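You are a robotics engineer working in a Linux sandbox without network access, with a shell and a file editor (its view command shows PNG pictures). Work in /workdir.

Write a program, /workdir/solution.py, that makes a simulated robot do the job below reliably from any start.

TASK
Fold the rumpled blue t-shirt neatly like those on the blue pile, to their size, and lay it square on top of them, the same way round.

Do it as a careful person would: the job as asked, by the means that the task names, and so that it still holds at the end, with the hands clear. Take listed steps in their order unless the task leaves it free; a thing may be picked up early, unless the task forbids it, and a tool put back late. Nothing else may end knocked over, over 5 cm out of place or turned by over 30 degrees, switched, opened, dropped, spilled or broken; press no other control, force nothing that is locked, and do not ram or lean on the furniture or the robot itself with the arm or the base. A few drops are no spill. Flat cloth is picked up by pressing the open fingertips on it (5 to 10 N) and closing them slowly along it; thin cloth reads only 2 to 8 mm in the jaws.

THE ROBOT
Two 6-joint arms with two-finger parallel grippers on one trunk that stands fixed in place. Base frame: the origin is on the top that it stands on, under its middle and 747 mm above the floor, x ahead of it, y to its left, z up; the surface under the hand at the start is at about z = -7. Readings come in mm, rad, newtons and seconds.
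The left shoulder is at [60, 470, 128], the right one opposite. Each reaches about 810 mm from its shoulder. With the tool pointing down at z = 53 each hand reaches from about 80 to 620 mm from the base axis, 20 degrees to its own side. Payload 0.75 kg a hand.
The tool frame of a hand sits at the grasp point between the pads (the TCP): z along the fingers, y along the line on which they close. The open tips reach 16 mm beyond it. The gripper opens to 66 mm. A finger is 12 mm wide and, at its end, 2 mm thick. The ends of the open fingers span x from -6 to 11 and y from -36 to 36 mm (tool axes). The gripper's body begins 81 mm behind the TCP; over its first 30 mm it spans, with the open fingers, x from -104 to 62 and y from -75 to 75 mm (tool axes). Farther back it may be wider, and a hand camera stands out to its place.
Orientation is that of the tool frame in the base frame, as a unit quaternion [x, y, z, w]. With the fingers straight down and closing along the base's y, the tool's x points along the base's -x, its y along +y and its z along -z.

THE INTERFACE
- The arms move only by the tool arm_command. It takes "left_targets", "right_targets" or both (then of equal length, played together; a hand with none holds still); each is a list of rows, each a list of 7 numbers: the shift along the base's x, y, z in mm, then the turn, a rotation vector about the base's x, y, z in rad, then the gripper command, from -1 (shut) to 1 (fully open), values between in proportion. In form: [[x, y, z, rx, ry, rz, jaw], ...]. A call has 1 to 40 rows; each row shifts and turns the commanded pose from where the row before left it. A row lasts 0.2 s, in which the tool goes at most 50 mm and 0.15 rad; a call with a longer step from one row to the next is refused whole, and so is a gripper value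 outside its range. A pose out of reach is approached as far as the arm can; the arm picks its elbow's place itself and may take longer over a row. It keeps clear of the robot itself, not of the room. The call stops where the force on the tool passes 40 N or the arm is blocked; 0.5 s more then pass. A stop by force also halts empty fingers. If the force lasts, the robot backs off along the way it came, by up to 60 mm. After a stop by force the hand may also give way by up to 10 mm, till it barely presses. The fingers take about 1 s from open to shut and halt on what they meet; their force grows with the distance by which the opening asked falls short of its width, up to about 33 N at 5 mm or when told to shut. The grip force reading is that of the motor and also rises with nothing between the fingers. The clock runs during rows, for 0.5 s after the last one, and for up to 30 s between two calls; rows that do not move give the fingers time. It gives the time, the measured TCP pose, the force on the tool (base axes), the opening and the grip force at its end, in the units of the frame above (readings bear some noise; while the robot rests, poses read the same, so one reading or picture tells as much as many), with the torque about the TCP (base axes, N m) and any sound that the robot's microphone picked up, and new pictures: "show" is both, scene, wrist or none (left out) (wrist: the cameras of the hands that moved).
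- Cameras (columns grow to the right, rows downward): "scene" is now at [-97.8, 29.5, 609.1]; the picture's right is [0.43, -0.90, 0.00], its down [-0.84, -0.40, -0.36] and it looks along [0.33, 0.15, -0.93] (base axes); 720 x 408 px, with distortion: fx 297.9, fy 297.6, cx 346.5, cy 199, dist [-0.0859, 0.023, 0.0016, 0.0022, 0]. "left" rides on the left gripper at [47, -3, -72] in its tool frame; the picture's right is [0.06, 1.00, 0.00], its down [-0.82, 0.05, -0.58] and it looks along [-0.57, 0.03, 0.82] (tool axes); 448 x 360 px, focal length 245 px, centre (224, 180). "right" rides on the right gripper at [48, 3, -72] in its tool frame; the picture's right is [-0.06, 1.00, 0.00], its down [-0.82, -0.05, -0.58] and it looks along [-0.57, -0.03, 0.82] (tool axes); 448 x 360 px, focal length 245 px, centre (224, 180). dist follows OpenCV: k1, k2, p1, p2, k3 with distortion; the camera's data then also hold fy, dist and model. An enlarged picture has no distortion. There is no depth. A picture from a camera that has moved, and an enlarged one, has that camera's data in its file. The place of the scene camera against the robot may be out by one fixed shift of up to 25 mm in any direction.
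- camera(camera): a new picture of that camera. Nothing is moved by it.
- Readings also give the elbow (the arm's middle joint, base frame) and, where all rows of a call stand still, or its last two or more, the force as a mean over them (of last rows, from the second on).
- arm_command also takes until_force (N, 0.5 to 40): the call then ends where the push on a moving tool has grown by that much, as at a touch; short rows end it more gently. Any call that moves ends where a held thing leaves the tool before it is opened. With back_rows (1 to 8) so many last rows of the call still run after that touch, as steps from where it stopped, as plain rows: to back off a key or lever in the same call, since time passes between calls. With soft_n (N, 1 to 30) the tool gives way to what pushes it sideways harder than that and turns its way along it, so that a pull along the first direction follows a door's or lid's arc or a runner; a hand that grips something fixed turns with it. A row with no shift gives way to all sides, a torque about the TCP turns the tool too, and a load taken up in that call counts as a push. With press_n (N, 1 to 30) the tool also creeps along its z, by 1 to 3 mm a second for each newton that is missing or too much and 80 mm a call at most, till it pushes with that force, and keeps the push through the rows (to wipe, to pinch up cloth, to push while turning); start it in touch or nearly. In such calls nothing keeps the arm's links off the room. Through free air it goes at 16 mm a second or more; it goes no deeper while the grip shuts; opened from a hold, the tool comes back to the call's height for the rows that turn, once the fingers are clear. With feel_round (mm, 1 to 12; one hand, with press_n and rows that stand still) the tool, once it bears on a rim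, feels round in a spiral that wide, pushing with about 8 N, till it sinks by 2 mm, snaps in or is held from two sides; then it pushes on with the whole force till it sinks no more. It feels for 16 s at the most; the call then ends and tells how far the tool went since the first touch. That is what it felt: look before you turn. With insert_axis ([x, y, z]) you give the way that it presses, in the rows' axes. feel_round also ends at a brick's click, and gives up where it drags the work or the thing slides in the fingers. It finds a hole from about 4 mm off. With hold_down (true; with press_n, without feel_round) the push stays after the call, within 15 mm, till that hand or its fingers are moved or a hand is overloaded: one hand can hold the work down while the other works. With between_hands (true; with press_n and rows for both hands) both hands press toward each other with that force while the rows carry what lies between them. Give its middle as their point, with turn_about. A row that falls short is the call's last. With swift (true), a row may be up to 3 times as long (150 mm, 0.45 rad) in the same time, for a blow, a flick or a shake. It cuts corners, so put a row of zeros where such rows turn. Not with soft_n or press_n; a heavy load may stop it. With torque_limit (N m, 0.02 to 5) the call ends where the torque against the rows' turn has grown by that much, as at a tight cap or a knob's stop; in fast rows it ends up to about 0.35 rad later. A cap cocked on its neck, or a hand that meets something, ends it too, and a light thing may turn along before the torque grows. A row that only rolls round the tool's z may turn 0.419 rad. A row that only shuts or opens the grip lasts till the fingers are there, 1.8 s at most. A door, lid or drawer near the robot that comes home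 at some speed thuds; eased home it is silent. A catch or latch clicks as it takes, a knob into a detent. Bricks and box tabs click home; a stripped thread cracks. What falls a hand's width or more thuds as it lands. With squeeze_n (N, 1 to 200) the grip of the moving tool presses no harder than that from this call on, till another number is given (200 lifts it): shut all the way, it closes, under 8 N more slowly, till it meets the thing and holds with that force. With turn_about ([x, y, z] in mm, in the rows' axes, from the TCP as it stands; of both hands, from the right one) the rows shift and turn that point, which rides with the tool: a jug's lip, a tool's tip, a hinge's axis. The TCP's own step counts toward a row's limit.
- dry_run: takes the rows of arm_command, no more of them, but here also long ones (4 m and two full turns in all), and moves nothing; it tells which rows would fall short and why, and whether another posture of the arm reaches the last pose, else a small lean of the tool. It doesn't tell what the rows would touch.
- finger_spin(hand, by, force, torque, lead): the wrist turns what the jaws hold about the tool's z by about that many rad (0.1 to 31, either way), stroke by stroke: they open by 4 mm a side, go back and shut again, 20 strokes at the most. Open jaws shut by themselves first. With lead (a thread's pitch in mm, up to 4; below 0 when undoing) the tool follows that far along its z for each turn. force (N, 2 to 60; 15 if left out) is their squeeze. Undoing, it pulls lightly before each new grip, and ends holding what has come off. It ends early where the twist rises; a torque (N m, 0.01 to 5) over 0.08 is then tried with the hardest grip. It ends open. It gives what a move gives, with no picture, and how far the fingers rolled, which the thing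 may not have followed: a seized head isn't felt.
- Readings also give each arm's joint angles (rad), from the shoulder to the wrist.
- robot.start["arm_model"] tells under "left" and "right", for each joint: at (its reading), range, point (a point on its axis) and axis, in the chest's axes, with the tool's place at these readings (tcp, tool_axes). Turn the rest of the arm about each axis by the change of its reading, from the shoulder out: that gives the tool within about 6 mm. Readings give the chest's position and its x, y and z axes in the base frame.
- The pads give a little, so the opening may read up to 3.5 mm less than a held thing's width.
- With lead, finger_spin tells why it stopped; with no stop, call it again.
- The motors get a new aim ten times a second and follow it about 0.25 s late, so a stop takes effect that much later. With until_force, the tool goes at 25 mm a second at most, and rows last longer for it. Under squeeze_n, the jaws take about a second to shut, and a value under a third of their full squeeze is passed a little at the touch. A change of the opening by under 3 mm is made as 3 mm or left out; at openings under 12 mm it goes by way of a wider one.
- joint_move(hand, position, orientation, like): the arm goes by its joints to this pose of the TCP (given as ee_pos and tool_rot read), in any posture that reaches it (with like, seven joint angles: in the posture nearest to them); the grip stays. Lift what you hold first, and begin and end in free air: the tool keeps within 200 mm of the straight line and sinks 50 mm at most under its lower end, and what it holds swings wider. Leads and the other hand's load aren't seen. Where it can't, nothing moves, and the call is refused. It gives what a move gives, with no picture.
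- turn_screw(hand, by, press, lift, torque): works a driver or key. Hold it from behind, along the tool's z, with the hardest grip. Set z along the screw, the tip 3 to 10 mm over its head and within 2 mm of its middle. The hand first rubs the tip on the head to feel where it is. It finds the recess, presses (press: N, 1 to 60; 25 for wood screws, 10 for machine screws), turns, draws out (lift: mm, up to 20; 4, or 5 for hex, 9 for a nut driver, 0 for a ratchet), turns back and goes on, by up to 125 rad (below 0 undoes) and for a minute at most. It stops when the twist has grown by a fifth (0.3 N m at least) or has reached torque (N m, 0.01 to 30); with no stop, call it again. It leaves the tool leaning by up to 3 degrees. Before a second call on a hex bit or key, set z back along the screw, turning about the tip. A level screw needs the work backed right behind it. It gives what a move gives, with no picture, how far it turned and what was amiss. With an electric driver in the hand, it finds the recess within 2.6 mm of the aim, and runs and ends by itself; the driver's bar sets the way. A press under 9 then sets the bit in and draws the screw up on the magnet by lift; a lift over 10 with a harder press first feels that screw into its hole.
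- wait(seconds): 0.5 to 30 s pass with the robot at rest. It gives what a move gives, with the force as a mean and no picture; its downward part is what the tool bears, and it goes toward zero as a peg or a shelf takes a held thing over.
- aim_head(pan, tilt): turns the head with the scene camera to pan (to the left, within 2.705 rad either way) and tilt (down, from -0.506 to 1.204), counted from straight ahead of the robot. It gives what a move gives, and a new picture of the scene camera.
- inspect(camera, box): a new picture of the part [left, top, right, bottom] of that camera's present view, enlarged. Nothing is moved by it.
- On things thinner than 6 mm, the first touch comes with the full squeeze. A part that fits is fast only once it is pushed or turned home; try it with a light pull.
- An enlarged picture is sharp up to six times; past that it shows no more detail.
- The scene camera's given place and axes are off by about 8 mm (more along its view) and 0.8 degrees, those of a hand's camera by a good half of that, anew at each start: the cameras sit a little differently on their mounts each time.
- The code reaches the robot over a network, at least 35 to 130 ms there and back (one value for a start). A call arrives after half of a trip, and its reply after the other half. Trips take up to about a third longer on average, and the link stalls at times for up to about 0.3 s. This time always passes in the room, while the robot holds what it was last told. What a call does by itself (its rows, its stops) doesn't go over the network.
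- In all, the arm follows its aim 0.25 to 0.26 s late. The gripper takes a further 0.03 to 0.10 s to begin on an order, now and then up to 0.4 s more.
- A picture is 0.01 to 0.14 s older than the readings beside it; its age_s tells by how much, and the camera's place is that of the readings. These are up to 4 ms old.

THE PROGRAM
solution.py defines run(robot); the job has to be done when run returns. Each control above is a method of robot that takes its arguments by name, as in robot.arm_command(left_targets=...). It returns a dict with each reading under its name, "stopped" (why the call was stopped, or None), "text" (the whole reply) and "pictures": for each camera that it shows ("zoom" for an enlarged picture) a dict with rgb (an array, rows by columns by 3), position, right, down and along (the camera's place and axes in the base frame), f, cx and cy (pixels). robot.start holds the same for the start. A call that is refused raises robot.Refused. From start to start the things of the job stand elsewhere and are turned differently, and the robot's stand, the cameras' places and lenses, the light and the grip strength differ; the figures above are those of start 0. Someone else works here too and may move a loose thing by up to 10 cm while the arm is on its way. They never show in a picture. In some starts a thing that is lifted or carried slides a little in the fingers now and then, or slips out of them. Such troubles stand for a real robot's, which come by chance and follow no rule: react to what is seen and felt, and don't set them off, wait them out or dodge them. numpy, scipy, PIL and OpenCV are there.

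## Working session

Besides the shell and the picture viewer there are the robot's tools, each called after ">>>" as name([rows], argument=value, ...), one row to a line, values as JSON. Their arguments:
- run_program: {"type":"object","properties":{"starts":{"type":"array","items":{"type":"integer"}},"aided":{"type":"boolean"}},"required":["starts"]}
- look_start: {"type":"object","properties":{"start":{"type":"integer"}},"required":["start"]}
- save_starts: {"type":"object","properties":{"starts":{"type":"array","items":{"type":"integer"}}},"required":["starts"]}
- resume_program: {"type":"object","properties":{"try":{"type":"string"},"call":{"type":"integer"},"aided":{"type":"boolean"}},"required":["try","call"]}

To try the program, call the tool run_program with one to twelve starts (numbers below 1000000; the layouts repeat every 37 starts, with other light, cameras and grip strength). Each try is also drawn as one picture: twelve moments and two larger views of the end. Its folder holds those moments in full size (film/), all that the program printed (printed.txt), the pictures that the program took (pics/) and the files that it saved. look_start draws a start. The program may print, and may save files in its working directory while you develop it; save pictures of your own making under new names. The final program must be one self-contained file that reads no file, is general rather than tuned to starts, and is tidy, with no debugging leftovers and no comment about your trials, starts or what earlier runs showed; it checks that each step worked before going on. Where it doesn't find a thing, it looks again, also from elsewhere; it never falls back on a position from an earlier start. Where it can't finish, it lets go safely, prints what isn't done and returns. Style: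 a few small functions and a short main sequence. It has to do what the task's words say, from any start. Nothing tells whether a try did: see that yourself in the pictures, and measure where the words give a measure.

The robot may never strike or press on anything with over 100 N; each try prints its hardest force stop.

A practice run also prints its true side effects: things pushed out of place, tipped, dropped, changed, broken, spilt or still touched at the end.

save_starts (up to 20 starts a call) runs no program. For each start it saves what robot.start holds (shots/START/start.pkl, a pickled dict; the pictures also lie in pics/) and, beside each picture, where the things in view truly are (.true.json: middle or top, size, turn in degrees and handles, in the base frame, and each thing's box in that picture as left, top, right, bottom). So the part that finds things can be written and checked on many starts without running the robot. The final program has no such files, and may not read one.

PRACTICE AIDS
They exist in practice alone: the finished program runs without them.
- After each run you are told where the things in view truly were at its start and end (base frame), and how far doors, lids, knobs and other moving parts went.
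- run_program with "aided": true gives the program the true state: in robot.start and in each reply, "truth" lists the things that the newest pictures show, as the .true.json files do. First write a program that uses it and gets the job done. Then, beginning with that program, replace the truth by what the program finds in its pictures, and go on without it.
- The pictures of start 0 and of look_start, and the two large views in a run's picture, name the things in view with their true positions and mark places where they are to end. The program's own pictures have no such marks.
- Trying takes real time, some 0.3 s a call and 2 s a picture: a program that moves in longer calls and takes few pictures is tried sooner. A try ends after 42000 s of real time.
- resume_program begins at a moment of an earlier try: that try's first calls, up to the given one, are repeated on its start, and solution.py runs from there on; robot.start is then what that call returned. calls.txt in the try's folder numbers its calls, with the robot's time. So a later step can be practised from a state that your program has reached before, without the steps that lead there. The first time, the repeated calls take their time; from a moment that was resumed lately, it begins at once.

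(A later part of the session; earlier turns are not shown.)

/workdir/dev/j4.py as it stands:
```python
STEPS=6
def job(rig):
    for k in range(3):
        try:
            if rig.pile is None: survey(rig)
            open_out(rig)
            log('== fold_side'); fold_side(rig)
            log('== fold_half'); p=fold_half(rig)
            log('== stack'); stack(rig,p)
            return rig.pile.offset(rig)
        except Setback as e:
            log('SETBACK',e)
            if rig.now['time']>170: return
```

View /workdir/tmp/a.png

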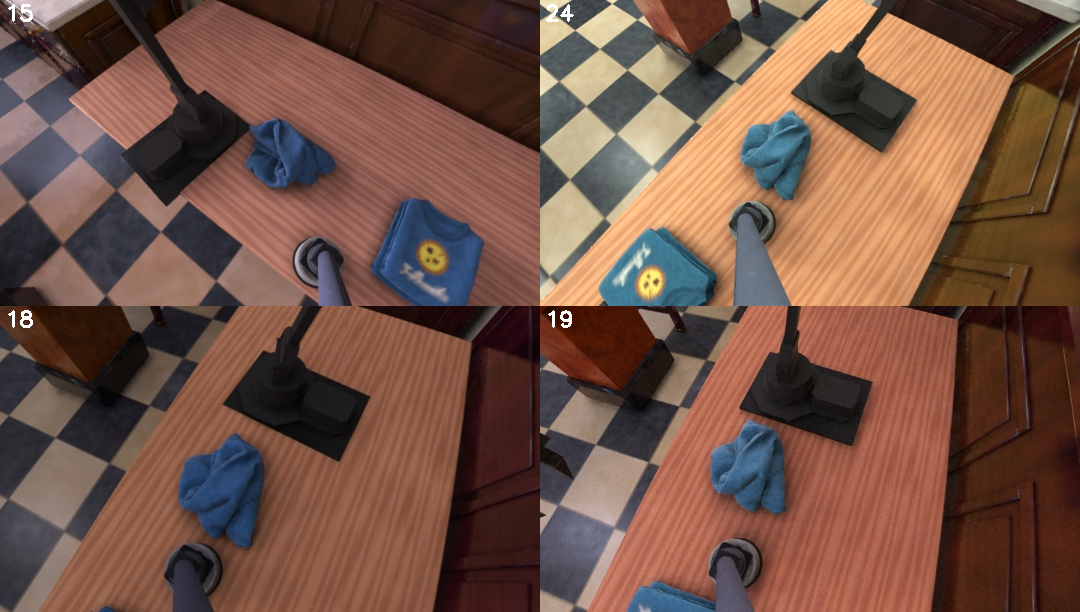

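```bash
cd /workdir && wc -l src/*.py dev/j4.py dev/wrap.py && cat src/a_vision.py src/b_rig.py
```

```text
  173 src/a_vision.py
  266 src/b_rig.py
   71 src/c_survey.py
   47 src/c_z_pattern.py
  167 src/d_unfold.py
  153 src/e_fold.py
   13 dev/j4.py
  107 dev/wrap.py
  997 total
"""Fold the rumpled t-shirt like those on the pile and lay it on top of them.

Lengths are in mm and angles in degrees. All planning is done in a work frame: the base frame,
mirrored where needed so that the pile is on the left.
"""
import itertools

import cv2
import numpy as np
from scipy import ndimage
from scipy.optimize import least_squares
from scipy.spatial import cKDTree
from scipy.spatial.transform import Rotation

# The robot.
L, R = HANDS = ("left", "right")
OUT = {L: 1, R: -1}
SHOULDER = {L: np.array([60.0, 470, 128]), R: np.array([60.0, -470, 128])}
PLATE = (170, 364)  # front and inner edge of the black plates under the arms
TIP = np.array([2.5, 0, 16])  # fingertips in the tool frame
DOWN = Rotation.from_quat([0, 1, 0, 0])

# Top views are maps of the table with this cell size and extent.
CELL, ORIGIN, CELLS = 2.0, np.array([-200.0, -600.0]), (440, 600)
GRID = ORIGIN + CELL * np.stack(np.indices(CELLS), -1)


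class Setback(Exception):
    """A step did not work."""


# ---------------------------------------------------------------- geometry

def unit(deg):
    return np.array([np.cos(np.radians(deg)), np.sin(np.radians(deg))])


def angle(v):
    return float(np.degrees(np.arctan2(v[1], v[0])))


def wrap(deg, period=360):
    return (deg + period / 2) % period - period / 2


def length(v):
    return np.linalg.norm(v, axis=-1)


def turned(points, deg):
    return np.asarray(points) @ np.array([unit(deg), unit(deg + 90)])


def project(cam, points):
    """Pixels at which a camera sees the points."""
    d = np.asarray(points, float) - cam["position"]
    depth = np.maximum(d @ cam["along"], 1e-3)
    x, y = d @ cam["right"] / depth, d @ cam["down"] / depth
    k1, k2, p1, p2, k3 = cam["dist"]
    r2 = np.minimum(x * x + y * y, 4)
    k = 1 + k1 * r2 + k2 * r2 ** 2 + k3 * r2 ** 3
    x, y = x * k + 2 * p1 * x * y + p2 * (r2 + 2 * x * x), y * k + p1 * (r2 + 2 * y * y) + 2 * p2 * x * y
    return np.stack([cam["cx"] + cam["f"] * x, cam["cy"] + cam["fy"] * y], -1)


def on_plane(cam, pixels, z):
    """Points at height z that a camera sees at the pixels."""
    matrix = np.array([[cam["f"], 0, cam["cx"]], [0, cam["fy"], cam["cy"]], [0, 0, 1]])
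    x, y = cv2.undistortPoints(pixels.reshape(-1, 1, 2), matrix, cam["dist"]).reshape(-1, 2).T
    rays = cam["along"] + np.outer(x, cam["right"]) + np.outer(y, cam["down"])
    return (cam["position"] + rays * (z - cam["position"][2]) / rays[:, 2:])[:, :2]


def sample(cam, points):
    """Colours that a camera sees at a 2-d array of points; NaN outside its picture."""
    uv = project(cam, points).astype(np.float32)
    return cv2.remap(cam["rgb"].astype(np.float32), uv[..., 0], uv[..., 1], cv2.INTER_LINEAR,
                     borderValue=(np.nan,) * 3)


def at_height(points, z):
    points = np.asarray(points, float)
    return np.concatenate([points, np.full(points.shape[:-1] + (1,), z)], -1)


def remounted(cam, error):
    """The camera with a shift of its place and a turn about its own axes applied."""
    axes = Rotation.from_rotvec(error[3:]).as_matrix() @ [cam["right"], cam["down"], cam["along"]]
    return dict(cam, position=cam["position"] + error[:3], right=axes[0], down=axes[1], along=axes[2])


def mounting_error(cam):
    """Shift and turn of the scene camera that put the edges of the arms' plates in their places."""
    front = [([PLATE[0], s * y], [1, 0]) for s in (1, -1) for y in range(PLATE[1] + 8, PLATE[1] + 205, 6)]
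    inner = [([x, s * PLATE[1]], [0, -s]) for s in (1, -1) for x in range(-126, PLATE[0] - 7, 6)]
    points, normals = np.array(front + inner, float).transpose(1, 0, 2)
    error, scale = np.zeros(6), np.array([15, 15, 15, 0.01, 0.01, 0.01])
    for reach in (45, 12, 8):
        guess = remounted(cam, error)
        probes = at_height(points[:, None] + normals[:, None] * np.arange(-reach, reach, 0.5)[:, None], 0)
        warmth = sample(guess, probes) @ [1, 0, -0.5]
        rise = ndimage.gaussian_filter1d(np.nan_to_num(warmth), 2, axis=1, order=1)
        good = np.isfinite(warmth).all(1)
        good &= rise.max(1) > 0.3 * np.percentile(rise.max(1)[good], 70)
        pixels = project(guess, probes[np.arange(len(points)), rise.argmax(1)])[good]

        def misfit(e):
            off = (on_plane(remounted(cam, e), pixels, 0) - points[good]) * normals[good]
            return np.r_[off.sum(1), 1.5 * e / scale]
        error = least_squares(misfit, error, loss="soft_l1" if reach > 20 else "cauchy",
                              f_scale=1.5, x_scale=scale).x
    return error


# ---------------------------------------------------------------- pictures

def blueness(rgb):
    red, green, blue = np.moveaxis(cv2.GaussianBlur(np.nan_to_num(rgb), (0, 0), 0.7) + 6, -1, 0)
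    return np.log((green + blue) / (2 * red))


def blobs(mask, least):
    """Connected parts of a mask of at least so many mm2, holes filled, the largest first."""
    labels, count = ndimage.label(ndimage.binary_opening(ndimage.binary_fill_holes(mask)))
    sizes = np.bincount(labels.ravel())[1:] * CELL ** 2
    return [labels == i + 1 for i in np.argsort(-sizes) if sizes[i] >= least]


def outline(mask):
    """Points along the edge of a blob in a top view."""
    contour = max(cv2.findContours(mask.astype(np.uint8), cv2.RETR_EXTERNAL, cv2.CHAIN_APPROX_NONE)[0], key=len)
    return ORIGIN + CELL * contour[:, 0, ::-1]


def emblem(rgb, cloth):
    """Mask of the yellow print on the cloth."""
    red, green, blue = np.moveaxis(np.nan_to_num(rgb), -1, 0)
    return ndimage.binary_opening(cloth & (red > 1.5 * blue + 10) & (green > 1.3 * blue + 10))


def printed(rgb, cloth):
    """Mask of the whole print on the cloth, with the white lettering."""
    inner, blue, red = ndimage.binary_erosion(cloth, iterations=3), blueness(rgb), rgb[..., 0]
    return inner & (blue < 0.5 * np.median(blue[inner])) & (red > 1.5 * np.median(red[inner]))


def far_edge(rgb):
    """The table's far edge as (x at y = 0, dx/dy): the nearest line that is no longer table-coloured."""
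    logs = np.log(cv2.GaussianBlur(rgb, (0, 0), 1.5) + 8)
    cloth = ndimage.binary_dilation(ndimage.binary_fill_holes(blueness(rgb) > 0.3), iterations=8)
    known = np.isfinite(logs[..., 0]) & ~cloth
    known &= (np.abs(GRID[..., 1]) < 420) & (GRID[..., 0] > 190)
    change = logs - np.median(logs[known & (GRID[..., 0] < 250)], axis=0)
    other = (change[..., 0] < -0.55) | (np.abs(change[..., 0] - change[..., 2]) > 0.3) | (change[..., 1] < -0.55)
    x, y = GRID[known].T
    found = []
    for slope in np.arange(-0.2, 0.2, 0.01):
        rows = ((x - slope * y) / 4).astype(int)
        share = np.bincount(rows, other[known]) / (np.bincount(rows) + 20)
        first = np.argmax(share > 0.2) if share.max() > 0.2 else len(share) - 3
        found.append((first + share[first + 1] - share[first - 2], 4.0 * first, slope))
    return max(found)[1:]


def corners(mask, radius=45):
    """Tips of a blob as (point, outward direction), the sharpest first."""
    edge, inside = outline(mask), GRID[mask]
    near = cKDTree(inside).query_ball_point(edge, radius)
    found = []
    for i in np.argsort([len(n) for n in near]):
        if len(near[i]) * CELL ** 2 < 0.42 * np.pi * radius ** 2 and all(length(edge[i] - p) > radius for p, _ in found):
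            found.append((edge[i], angle(edge[i] - inside[near[i]].mean(0))))
    return found


# ---------------------------------------------------------------- the robot

# Balls (x, y, z from the fingertips in tool axes; radius) that enclose the body of a gripper.
BODY = np.array([[-87, 0, -126, 35], [0, 45, -116, 32], [0, -45, -116, 32], [45, 0, -96, 22],
                 [0, 28, -62, 19], [0, -28, -62, 19], [0, 0, -166, 40], [0, 0, -216, 40]], float)
POLE = np.array([-0.27, 0, 0.96])  # the head's pole leans back from the origin

# Kinds of pinch: the least gap that the cloth has to leave, and the opening, lean and added depth of each try.
INSIDE = 0.15, ((40, 0, 0), (48, 7, 0), (56, -7, 0), (66, 0, 0))
EDGE = 0.15, ((40, 3, 0), (48, 16, 0), (48, 2, 26), (56, 9, 34))
ALL_LAYERS = 4.8, ((66, 7, 0), (66, 14, 7), (66, 10, -7))


def off_column(points, top):
    return length(np.maximum(points - top, [-np.inf, -np.inf, 0]))


def off_pole(points):
    """Distance from the head's pole and from the turret at its foot."""
    return np.minimum(length(points - (points @ POLE)[..., None] * POLE) - 48, off_column(points, [0, 0, 60]) - 58)


def arm_faults(hand, tip, heading, turns, longest):
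    """By how much an arm would pass each of its limits, for several orientations of its hand."""
    across, along = turns.apply([0, 1, 0]), turns.apply([0, 0, 1])
    wrist = tip - SHOULDER[hand] + BODY[-1, 2] * along
    reach, out, bearing = length(wrist), length(wrist[:, :2]), angle(tip - SHOULDER[hand])
    slope = np.arctan2(out, wrist[:, 2]) + np.arccos(np.clip(reach / 600 - 6 / reach, -1, 1))
    forearm = np.c_[wrist[:, :2] * (np.sin(slope) / out)[:, None], np.cos(slope)]
    bend, hinge = np.arccos(np.clip((forearm * along).sum(1), -1, 1)), np.cross(forearm, along)
    twist = np.degrees(np.arctan2((np.cross(hinge, across) * along).sum(1), (hinge * across).sum(1)))
    twist = wrap(bearing - heading) + wrap(twist - bearing + heading)
    clearance = off_pole((SHOULDER[hand] + wrist)[:, None] - forearm[:, None] * np.c_[0:180:30]).min(1)
    return [reach - longest, 100 - wrist[:, :2] @ unit(bearing), 200 * (bend - 2.1), 400 * (0.3 - bend),
            400 * (along[:, 2] - forearm[:, 2] + 0.34 - 0.8 * bend), np.abs(twist) - 170, 38 - clearance]


class Rig:
    """The robot and what it knows of the room, in the work frame."""

    def __init__(self, robot):
        self.robot, self.now = robot, dict(robot.start)
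        self.mirror = np.ones(3)
        self.opening, self.pitch = {L: 40, R: 40}, {L: 0, R: 0}
        self.error = np.zeros(6)
        self.blue = 0.33
        self.table, self.edge, self.pile = -4.0, (1000.0, 0.0), None
        self.scene = None

    def name(self, hand):
        return hand if self.mirror[1] > 0 else HANDS[hand == L]

    def read(self, hand, what):
        return np.array(self.now[f"{self.name(hand)}_{what}"], float)

    def rot(self, hand):
        return Rotation.from_quat(self.read(hand, "tool_rot") * np.r_[self.mirror * self.mirror[1], 1])

    def tip(self, hand):
        return self.read(hand, "ee_pos") * self.mirror + self.rot(hand).apply(TIP)

    def heading(self, hand):
        return wrap(angle(self.rot(hand).apply([0, 1, 0])) - 90)

    def span(self):
        return length(self.tip(L) - self.tip(R))

    def holds(self, hand):
        return 0.15 < self.read(hand, "finger_gap") < 25

    def room(self, point):
        """Distance of a point from the table's far edge."""
        point = np.asarray(point)
        return self.edge[0] + self.edge[1] * point[..., 1] - point[..., 0]

    def away(self):
        """The direction for laying out: square to the far edge where that is near."""
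        return -angle([1, self.edge[1]]) * np.clip((560 - self.edge[0]) / 80, 0, 1)

    # -- looking

    def camera(self, picture, error=None):
        cam = {k: np.asarray(picture[k], float) for k in ("position", "right", "down", "along", "f", "cx", "cy")}
        dist = picture.get("dist")
        cam.update(rgb=picture["rgb"], fy=picture.get("fy", cam["f"]),
                   dist=np.zeros(5) if dist is None else np.array(dist, float))
        cam = remounted(cam, self.error if error is None else error)
        return dict(cam, **{k: cam[k] * self.mirror for k in ("position", "right", "down", "along")})

    def aim(self, tilt):
        self.now.update(self.robot.aim_head(pan=0.0, tilt=tilt))
        self.scene = self.now["pictures"]["scene"]
        return self.camera(self.scene)

    def look(self, points, tilt=1.15):
        """An enlarged picture of the scene camera that takes in the points."""
        if abs(self.now["head pan, tilt"][1] - tilt) > 0.03:
            self.aim(tilt)
        pixels = project(self.camera(self.scene), points).reshape(-1, 2)
        size = self.scene["rgb"].shape[1::-1]
        box = [*np.maximum(pixels.min(0), 0), *np.minimum(pixels.max(0), size)]
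        return self.camera(self.robot.inspect(camera="scene", box=[int(v) for v in box])["pictures"]["zoom"])

    def hand_view(self, hand):
        """A picture of a hand's camera, without the part that the fingers fill."""
        name = self.name(hand)
        cam = self.camera(self.robot.camera(camera=name)["pictures"][name], np.zeros(6))
        return dict(cam, rgb=cam["rgb"][:int(project(cam, self.tip(hand))[1]) - 8])

    # -- planning

    def options(self, hand, tip, heading, roll=0, pitch=0, strict=False):
        """Orientations of a hand, their costs and the places of the gripper's balls, the best first.

        The hand closes across its heading, pitches along it and rolls about it (fingers to its left).
        """
        pitches, rolls = (a.ravel() for a in np.meshgrid(np.r_[-72:91:3], roll if strict else np.r_[-70:71:5]))
        turns = Rotation.from_euler("ZXY", np.c_[np.full(len(rolls), heading), rolls, -pitches], degrees=True) * DOWN
        tip = np.asarray(tip, float)
        balls = tip + np.einsum("nij,kj->nki", turns.as_matrix(), BODY[:, :3])
        gaps = [balls[..., 2] - 5, off_pole(balls), off_column(balls, SHOULDER[hand]) - 100]
        if self.edge[0] > 540:
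            gaps.append(self.room(balls) - 10)
        if self.pile is not None:
            gaps.append(np.hypot(self.pile.distance(balls[..., :2]), np.maximum(balls[..., 2] - self.pile.top, 0)) - 8)
        faults = [(BODY[:, 3] - gap).max(1) for gap in gaps] + arm_faults(hand, tip, heading, turns, 585 - 0.07 * tip[2])
        fault = np.max(faults, axis=0).clip(max(26 - off_pole(tip), 0))
        costs = ((pitches - pitch - self.pitch[hand]) ** 2 + 3 * (rolls - roll) ** 2) / 40 + 30 * fault
        best = np.argsort(costs)[:150]
        return turns[best], costs[best], balls[best]

    def poses(self, stage):
        """The poses for a stage, which gives a place and a heading for each hand, with the hands apart."""
        turns, costs, balls = zip(*[self.options(h, *goal) for h, goal in stage.items()])
        best = [0] * len(stage)
        if len(stage) == 2 and length(balls[0][0, 0] - balls[1][0, 0]) < 400:
            gaps = length(balls[0][:, None, :, None] - balls[1][None, :, None]) - BODY[:, 3] - BODY[:, 3:]
            total = costs[0][:, None] + costs[1] + 30 * np.maximum(20 - gaps.min((2, 3)), 0)
            best = np.unravel_index(total.argmin(), total.shape)
        return {h: (np.asarray(stage[h][0], float), t[int(i)]) for h, t, i in zip(stage, turns, best)}

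    def stance(self, hand, point, headings):
        """The heading nearest to one of the given ones in which a hand can pinch at a point."""
        bearing = angle(point - SHOULDER[hand][:2])
        found = []
        for off in range(-90, 90, 10):
            for heading in np.add(headings, off):
                twist = abs(wrap(heading - bearing))
                cost = self.options(hand, [*point, self.table], heading, strict=True)[1][0]
                found.append((0.4 * cost + abs(off) + 0.1 * twist + 5 * max(twist - 140, 0), wrap(heading)))
        cost, heading = min(found)
        if cost > 250:
            raise Setback("a place to be pinched is out of reach")
        return heading

    # -- moving

    def play(self, rows, **options):
        jaws = {h: float(np.clip(self.opening[h] / 33 - 1, -1, 1)) for h in rows}
        flip = np.r_[self.mirror, self.mirror * self.mirror[1]]
        targets = {f"{self.name(h)}_targets": [[*map(float, flip * r), jaws[h]] for r in rows[h]] for h in rows}
        self.now.update(self.robot.arm_command(**targets, **options))

    def follow(self, poses, step=45):
        """Take the fingertips along straight lines through the poses, leaving out one that is beyond reach."""
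        state = {h: (self.tip(h), self.rot(h)) for h in poses[0]}
        held = [h for h in state if self.opening[h] == 0 and self.holds(h)]
        rows = {h: [] for h in state}
        for pose in poses:
            legs = {h: (p - state[h][0], (r * state[h][1].inv()).as_rotvec()) for h, (p, r) in pose.items()}
            count = int(max(max(length(v) / step, length(w) / 0.14) for v, w in legs.values())) + 1
            for h, (shift, turn) in legs.items():
                for _ in range(count):
                    p, r = state[h]
                    state[h] = p + shift / count, Rotation.from_rotvec(turn / count) * r
                    rows[h].append([*(shift / count + r.apply(TIP) - state[h][1].apply(TIP)), *(turn / count)])
        for i in range(0, len(rows[h]), 40):
            self.play({h: r[i:i + 40] for h, r in rows.items()})
            if not all(self.holds(h) for h in held):
                raise Setback("the shirt slipped out of the fingers")
            if self.now["stopped"]:
                break
        off = [max(length(self.tip(h) - pose[h][0]) for h in pose) for pose in poses]
        if off[-1] > 50:
            if self.now["stopped"] or len(poses) == 1:
                raise Setback("an arm did not get to its place")
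            self.follow(poses[min(np.argmin(off) + 1, len(poses) - 1):], step)

    def move(self, *stages, **options):
        """Go through the stages, planning the hands' poses along the longer legs as well."""
        last, way = {h: (self.tip(h), self.heading(h)) for h in stages[0]}, []
        for stage in stages:
            legs = {h: (goal[0] - last[h][0], wrap(goal[1] - last[h][1])) for h, goal in stage.items()}
            for part in np.linspace(0, 1, int(max(length(v) for v, _ in legs.values()) / 170) + 2)[1:-1]:
                way.append({h: (last[h][0] + part * v, last[h][1] + part * w, *stage[h][2:4])
                            for h, (v, w) in legs.items()})
            way.append(stage)
            last = {h: (np.array(goal[0]), goal[1]) for h, goal in stage.items()}
        self.follow([self.poses(stage) for stage in way], **options)

    def settle(self, stage):
        """Go to a stage, and make up for what the soft joints fall short by."""
        poses = self.poses(stage)
        for _ in range(3):
            self.follow([poses], 15)
            if all(length((self.tip(h) - place)[:2]) < 6 for h, (place, _) in poses.items()):
                break

    def shift(self, shifts, **options):
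        self.follow([{h: (self.tip(h) + v, self.rot(h)) for h, v in shifts.items()}], **options)

    def grip(self, hands, opening, rows=1, **options):
        self.opening.update(dict.fromkeys(hands, opening))
        self.play({h: np.zeros((rows, 6)) for h in hands}, **options)

    def press(self, places, opening, force, level):
        """Set the fingertips down at a point, with a heading and a roll for each hand; gives the height they reach."""
        def above(z):
            return {h: ([*point, level + z], heading, roll, 0, True) for h, (point, heading, roll) in places.items()}
        self.opening.update(dict.fromkeys(places, opening))
        if any(length(self.tip(h) - goal[0]) > 45 for h, goal in above(8).items()):
            self.move(above(110), above(45))
        self.settle(above(10))
        for _ in range(9):
            before = np.array([self.tip(h)[2] for h in places])
            self.grip(places, opening, 5, press_n=force, insert_axis=[0, 0, -1])
            heights = np.array([self.tip(h)[2] for h in places])
            if max(before - heights) < force:
                return heights.min()
        raise Setback("the fingers found no surface")

    def pinch(self, places, kind, level=None):
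        """Pinch up the cloth at a point, with a heading and an inward direction for each hand.

        The fingers lean inward, so that both of them touch at an edge. Gives the points and headings that held.
        """
        (least, tries), grips, empty = kind, {}, places
        for opening, lean, deeper in tries:
            grips.update({h: (p + deeper * unit(inward), heading) for h, (p, heading, inward) in empty.items()})
            leaning = {h: (*grips[h], lean * unit(inward - heading)[1]) for h, (_, heading, inward) in empty.items()}
            height = self.press(leaning, opening, 8, self.table if level is None else level)
            if level is None:
                self.table = (self.table + np.clip(height - 1, -15, 8)) / 2
            self.grip(empty, 0)
            empty = {h: places[h] for h in places if not least < self.read(h, "finger_gap") < 25}
            if not empty:
                self.shift(dict.fromkeys(places, [0, 0, 35]))
                return grips
            self.opening.update(dict.fromkeys(empty, 14))
            self.shift(dict.fromkeys(empty, [0, 0, 35]))
        raise Setback("the fingers did not catch the cloth")

    def release(self, hands, brush=None):
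        """Let go and back off along the fingers, after brushing the pinched cloth over in a direction for each hand."""
        self.grip(hands, 26)
        if brush:
            self.shift({h: [*(38 * unit(brush[h])), 3] for h in hands}, step=15)
        self.move({h: (self.tip(h) + [0, 0, 50] - self.rot(h).apply([0, 0, 45]), self.heading(h)) for h in hands}, step=30)
        self.pitch = {L: 0, R: 0}

    def park(self, hands=HANDS):
        """Move up and out of the camera's way."""
        self.move({h: (np.maximum(self.tip(h), [-np.inf, -np.inf, 150]), self.heading(h)) for h in hands},
                  {h: ([300, 480 * OUT[h], 240], -45 * OUT[h]) for h in hands})
```

```bash
cd /workdir && cat src/c_survey.py src/c_z_pattern.py
```

```text
# ---------------------------------------------------------------- finding things

class Pile:
    """The pile of folded shirts: middle, size, height and the direction of the collars."""

    def __init__(self, rig, top):
        cam = rig.look(at_height([[-120, 0], [-120, 460], [rig.edge[0], 0], [rig.edge[0], 460]], top / 2))
        self.top = top
        views = [sample(cam, at_height(GRID, z)) for z in (rig.table + 5, top)]
        self.shadow, upper = [max(blobs(blueness(v) > rig.blue, 15000) or [GRID[..., 0] > np.inf],
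                                  key=lambda m: emblem(v, m).sum()) for v in views]
        spot = emblem(views[1], upper)
        if spot.sum() * CELL ** 2 < 500:
            raise Setback("the pile is not in sight")
        middle, size, turn = cv2.minAreaRect(outline(self.shadow & upper).astype(np.float32))
        turn += 90 * (size[0] < size[1])
        self.middle, self.width, self.length = np.array(middle), min(size) + 12, max(size) + 16
        self.emblem = GRID[spot].mean(0)
        self.collar = wrap(turn + 180 * ((self.emblem - middle) @ unit(turn) > 0))
        self.side = cv2.boxPoints((middle, (self.length, self.width), turn))[:, 1].min()

    def distance(self, points):
        local = (points - self.middle) @ np.array([unit(self.collar), unit(self.collar + 90)]).T
        return length(np.maximum(np.abs(local) - [self.length / 2, self.width / 2], 0))

    def covered(self, rig):
        """Whether something lies on the pile."""
        offset = self.offset(rig, 0)
        return offset is None or length(offset) > 6

    def offset(self, rig, thick=24):
        """How far the print of a shirt on the pile lies from that of the pile: toward the collar, and across."""
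        z = self.top + thick
        view = sample(rig.look(at_height(self.middle + 190 * unit(np.r_[0:360:45]).T, z)), at_height(GRID, z))
        cloth = ndimage.binary_fill_holes(blueness(view) > rig.blue)
        spot = emblem(view, cloth & (self.distance(GRID) < 50))
        if spot.sum() * CELL ** 2 < 500:
            return None
        return turned(GRID[spot].mean(0) - self.emblem, -self.collar)


def shirt_view(rig, thick=4):
    """Top view of the work area and the mask of the loose shirt in it."""
    far = min(rig.edge[0] + 20, 520)
    cam = rig.look(at_height([[-90, -440], [-90, 260], [far, -440], [far, 260]], 0))
    view = sample(cam, at_height(GRID, rig.table + 4))
    cloth = np.minimum(blueness(view), blueness(sample(cam, at_height(GRID, rig.table + thick)))) > rig.blue
    cloth &= ~ndimage.binary_dilation(rig.pile.shadow, iterations=3)
    found = blobs(cloth, 4000)
    if not found:
        raise Setback("the shirt is not in sight")
    return view, found[0]


def survey(rig):
    """Calibrate the camera, choose the work frame, and find the table and the pile."""
    rig.park()
    rig.error = mounting_error(rig.aim(1.15))
    view = sample(rig.camera(rig.scene), at_height(GRID, rig.table))
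    rig.blue = 0.55 * np.median(blueness(view)[blueness(view) > rig.blue])
    spots = [emblem(view, m) for m in blobs(blueness(view) > rig.blue, 15000)]
    if not np.any(spots):
        raise Setback("the pile is not in sight")
    rig.mirror[1] = np.sign(GRID[max(spots, key=np.sum)][:, 1].mean())
    rig.edge = far_edge(sample(rig.camera(rig.scene), at_height(GRID, rig.table)))
    pile = Pile(rig, rig.table + 60)
    top = rig.press({L: (pile.middle, angle(pile.middle - SHOULDER[L][:2]), 0)}, 20, 3, pile.top + 6)
    rig.park([L])
    rig.pile = Pile(rig, top)


# A flat shirt: u across from its middle, v up from its hem. Its sides are folded in along u = +-FOLD.
HEM, CUFF, SLEEVE, FOLD, NECK = np.array([[152, 0], [205, 246], [253, 327], [85, 416], [54, 432]], float)
HALF = np.array([HEM, [162, 259], CUFF, SLEEVE, [150, 384], FOLD, NECK, [25, 424]])
WAIST, SEAM = np.array([[91, 20], [106, 382]], float)  # where the fold line is pinched
PATTERN = np.r_[HALF, HALF[::-1] * [-1, 1]]
RIM = np.concatenate([np.linspace(a, b, int(length(b - a) / 5), endpoint=False)
                      for a, b in zip(PATTERN, np.roll(PATTERN, -1, 0))])


class Shirt:
    """The flat pattern, matched to the part of the shirt that lies on the table in front of the hands."""

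    def __init__(self, view, mask, flat, turns):
        self.flat, self.face_up = flat, printed(view, mask).sum() * CELL ** 2 > 100
        self.area = (mask & flat).sum() * CELL ** 2
        self.depth = CELL * (ndimage.distance_transform_edt(mask) - ndimage.distance_transform_edt(~mask))
        votes = cv2.resize(np.float32(flat * (2.0 * mask - 1)), None, fx=0.25, fy=0.25, interpolation=cv2.INTER_AREA)
        cell, middle, found = 4 * CELL, np.array([0, 220]), []
        for turn in turns:
            shape = turned(PATTERN - middle, turn)[:, ::-1] / cell + 40
            stencil = cv2.fillPoly(np.zeros((81, 81), np.float32), [np.int32(shape * 8)], 1, shift=3)
            score = cv2.filter2D(votes, -1, stencil, borderType=cv2.BORDER_CONSTANT)
            best = ORIGIN + cell * (np.array(np.unravel_index(score.argmax(), score.shape)) + 0.4)
            found.append((score.max() / votes.clip(0).sum(), *(best - turned(middle, turn)), turn))
        self.match, *pose = max(found)
        self.pose, self.misfit = self.refine(np.array(pose), np.ones(len(RIM)))

    def refine(self, start, weights):
        """The pose that best lays the weighted rim on the outline, and how far off it still is."""
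        def read(field, pose):
            cells = (pose[:2] + turned(RIM, pose[2]) - ORIGIN) / CELL
            return ndimage.map_coordinates(field, cells.T, order=1, output=float)
        weights = weights * read(self.flat, start)
        pose = least_squares(lambda p: np.r_[weights * read(self.depth, p), 0.1 * (p - start)], start,
                             loss="soft_l1", f_scale=3).x
        return pose, np.abs(read(self.depth, pose)) @ weights / max(weights.sum(), 1e-6)

    def find(self, point):
        """Where a point of the pattern lies, how the cloth is turned there, and the misfit around it."""
        pose, misfit = self.refine(self.pose, np.exp(-(length(RIM - point) / 130) ** 2))
        return pose[:2] + turned(point, pose[2]), pose[2], misfit

    def spot(self, place):
        """The point of the pattern that lies at a place."""
        return turned(place - self.pose[:2], -self.pose[2])
```

```bash
cd /workdir && cat src/d_unfold.py
```

```text
# ---------------------------------------------------------------- opening the shirt out

# Pairs of points for the left and the right hand. Laying the shirt out by the second pair bares the first.
HOLDS = [(WAIST, SEAM), (HEM, SEAM)]

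# Ways in which the shirt hangs: the x at which each hand begins to lay it down, and how deep it hangs there.
# Held across its middle it hangs doubled, and held by a side it lands with that side folded in.
DOUBLED, CORNERED, CREASED = ((70, 50), (255, 255)), ((40, -40), (275, 305)), ((70, -40), (235, 305))


def nip(rig, hand, tip, outward):
    """The place for a pinch that takes an edge or corner, with one finger outside it.

    The left hand has only one way round, from which it turns along with the shirt and twists no corner.
    """
    point = tip - 4 * unit(outward)
    return point, rig.stance(hand, point, [outward + 90] if hand == L else [outward + 90, outward - 90]), outward + 180


def take_tip(rig, hand, toward=None):
    """Pinch the shirt's sharpest tip, or the one that lies farthest in a direction."""
    _, mask = shirt_view(rig)
    tips = corners(mask, 45 if toward is None else 25)
    if toward is not None:
        tips.sort(key=lambda c: -c[0] @ unit(toward))
    for tip, outward in tips:
        try:
            place = nip(rig, hand, tip, outward)
        except Setback:
            continue
        if rig.room(tip) > 20 and length(GRID[rig.pile.shadow] - tip).min() > 14:
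            return rig.pinch({hand: place}, EDGE)
    raise Setback("no tip of the shirt is within reach")


def trail(rig, hand):
    """Let the shirt hang from one hand, lay its lowest point down and take that with the other hand.

    Gives the length of cloth between the hands.
    """
    other, here = HANDS[hand == L], rig.tip(hand)
    if hand == R:
        start, way = [np.clip(rig.edge[0] - 160, 170, 240), min(rig.pile.side - 70, 60)], -90
    else:
        start, way = [min(rig.edge[0] - 200, 170), -90], np.interp(rig.pile.side, [60, 200], [15, 55])

    def stage(gone, z):
        return {hand: ([*(start + gone * unit(way)), z], -72 * OUT[hand])}
    rig.release([other])
    rig.park([other])
    rig.move({hand: ([(here[0] + 220) / 2, min(here[1], 20), max(here[2], 250)], rig.heading(hand))},
             stage(80, 450), stage(0, 520))
    rig.grip([hand], 0, 4)
    rest = [stage(270, 230), {R: ([240, start[1] - 480, 25], 90)}] if hand == R else [stage(175, 340)]
    rig.move(stage(0, 470), stage(140, 350), *rest, step=32)
    take_tip(rig, other, way + 180)
    return rig.span() + 20 if hand == R else length(HEM - SLEEVE * [-1, 1]) - 40


def lay_out(rig, span, hang):
    """Hang the shirt from both hands and lay it out away from the robot, along the table's far edge."""
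    firsts, depths = hang
    away = rig.away()
    y = turned(rig.pile.middle, -away)[1] - rig.pile.width / 2
    y = min(y + 45, 180) if hang == DOUBLED else min(y - 75, 60)
    last = min(rig.edge[0] - 16, 430 if hang == DOUBLED else 378 + 0.3 * y)
    wound = 115 * (hang == CORNERED)  # the left hand turns along with the corner that it holds

    def stage(xs, z, lean=0):
        left, right = turned(np.c_[xs, [y, y - span]], away)
        out = right - SHOULDER[R][:2]
        push = out * max(115 / length(out) - 1, 0)
        high = max(rig.table + z, rig.pile.top + 50 - 4 * rig.pile.distance(left + push))
        return {L: ([*(left + push), high], away - 90 + wound, 0 if wound else -lean),
                R: ([*(right + push), rig.table + z], away + 90, lean)}

    def ahead(z, first, depth):
        wiped = np.clip(last - 1.1 * (depth - 23), first + 35, first + 75)
        return np.interp(z, [max(depth - 15 - (last - wiped) / 1.1, 8), depth - 15, depth + 15], [last, wiped, first])

    def laying(z):
        return stage([ahead(z, *side) for side in zip(firsts, depths)], z, 30 * max(1 - z / 280, 0))
    rig.move({h: (np.maximum(rig.tip(h), [130, -np.inf, 170]), rig.heading(h)) for h in HANDS},
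             stage([200, 200], min(depths[1] + 60, 420)), laying(min(depths[1] + 50, 420)), step=38)
    rig.move(laying(depths[1] + 20), step=8)
    rig.move(*map(laying, np.linspace(depths[1] - 15, 8, 8)), step=32)


def laid_shirt(rig, hang):
    """The shirt as it lies in front of the hands that have laid it out."""
    view, mask = shirt_view(rig)
    ahead = (GRID - rig.tip(R)[:2]) @ unit(rig.away())
    return Shirt(view, mask, (ahead < -50) & ~rig.pile.shadow & np.isfinite(view[..., 0]),
                 range(0, 360, 3) if hang == DOUBLED else range(150, 220, 3))


def grip_at(rig, shirt, hand, point):
    """The place for a pinch at a point of the pattern, which has to lie flat and bare."""
    place, turn, misfit = shirt.find(point)
    if misfit > 9 or place[0] > rig.tip(hand)[0] - 90:
        raise Setback("the shirt does not lie open")
    return place, rig.stance(hand, place, [turn + 90 * OUT[hand]]), turn + 180


def next_hold(rig, shirt):
    """The best pair of points to hold next, and the pinches that it takes; None if there is none."""
    if shirt.match < 0.85 or shirt.area < 45000 or abs(wrap(shirt.pose[2])) < 100:
        return None
    for pair in [np.multiply(pair, [side, 1]) for pair in HOLDS for side in (1, -1)]:
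        kept = pair[0, 1] == HEM[1]
        if kept and length(shirt.spot(rig.tip(L)[:2]) - pair[0]) > 80:
            continue
        try:
            return pair, {h: grip_at(rig, shirt, h, p) for h, p in zip(HANDS, pair) if h == R or not kept}
        except Setback:
            continue
    return None


def pick_up(rig):
    """Get hold of the shirt with one hand, wherever it is; gives that hand."""
    for hand in (R, L):
        if rig.opening[hand] == 0 and rig.holds(hand):
            return hand
    if min(rig.tip(h)[1] * OUT[h] for h in HANDS) < 450:
        rig.release(HANDS)
        rig.park()
    try:
        take_tip(rig, R)
    except Setback:
        if not rig.pile.covered(rig):
            raise
        place = rig.pile.middle - [0, 40]
        rig.pinch({R: (place, angle(place - SHOULDER[R][:2]), 0)}, INSIDE, rig.pile.top + 30)
    return R


def change_hold(rig, hand):
    """Take a tip that points at the robot from that hand's side, and then the lowest point; gives the span."""
    rig.shift({L: [0, -45, 0]}, step=15)
    rig.release([hand])
    take_tip(rig, hand, 140 if hand == L else 210)
    return trail(rig, hand)


def open_out(rig):
    """From any state, try to lay the shirt out face down with its far side folded in."""
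    span, hang, face_down = trail(rig, pick_up(rig)), DOUBLED, False
    changing = itertools.cycle(HANDS)
    for _ in range(STEPS):
        lay_out(rig, span, hang)
        shirt = laid_shirt(rig, hang)
        if face_down and shirt.match > 0.9:
            rig.release(HANDS)
            return rig.park()
        hold = next_hold(rig, shirt)
        if hold is None:
            span, hang, face_down = change_hold(rig, next(changing)), DOUBLED, False
        else:
            (left, right), places = hold
            rig.release(places)
            rig.pinch(places, INSIDE)
            span, hang = (length(left - right) + 6, CREASED) if L in places else (length(left - right) - 15, CORNERED)
            face_down, changing = hang == CREASED and shirt.face_up, itertools.cycle(HANDS)
    raise Setback("the shirt does not lie open")
```

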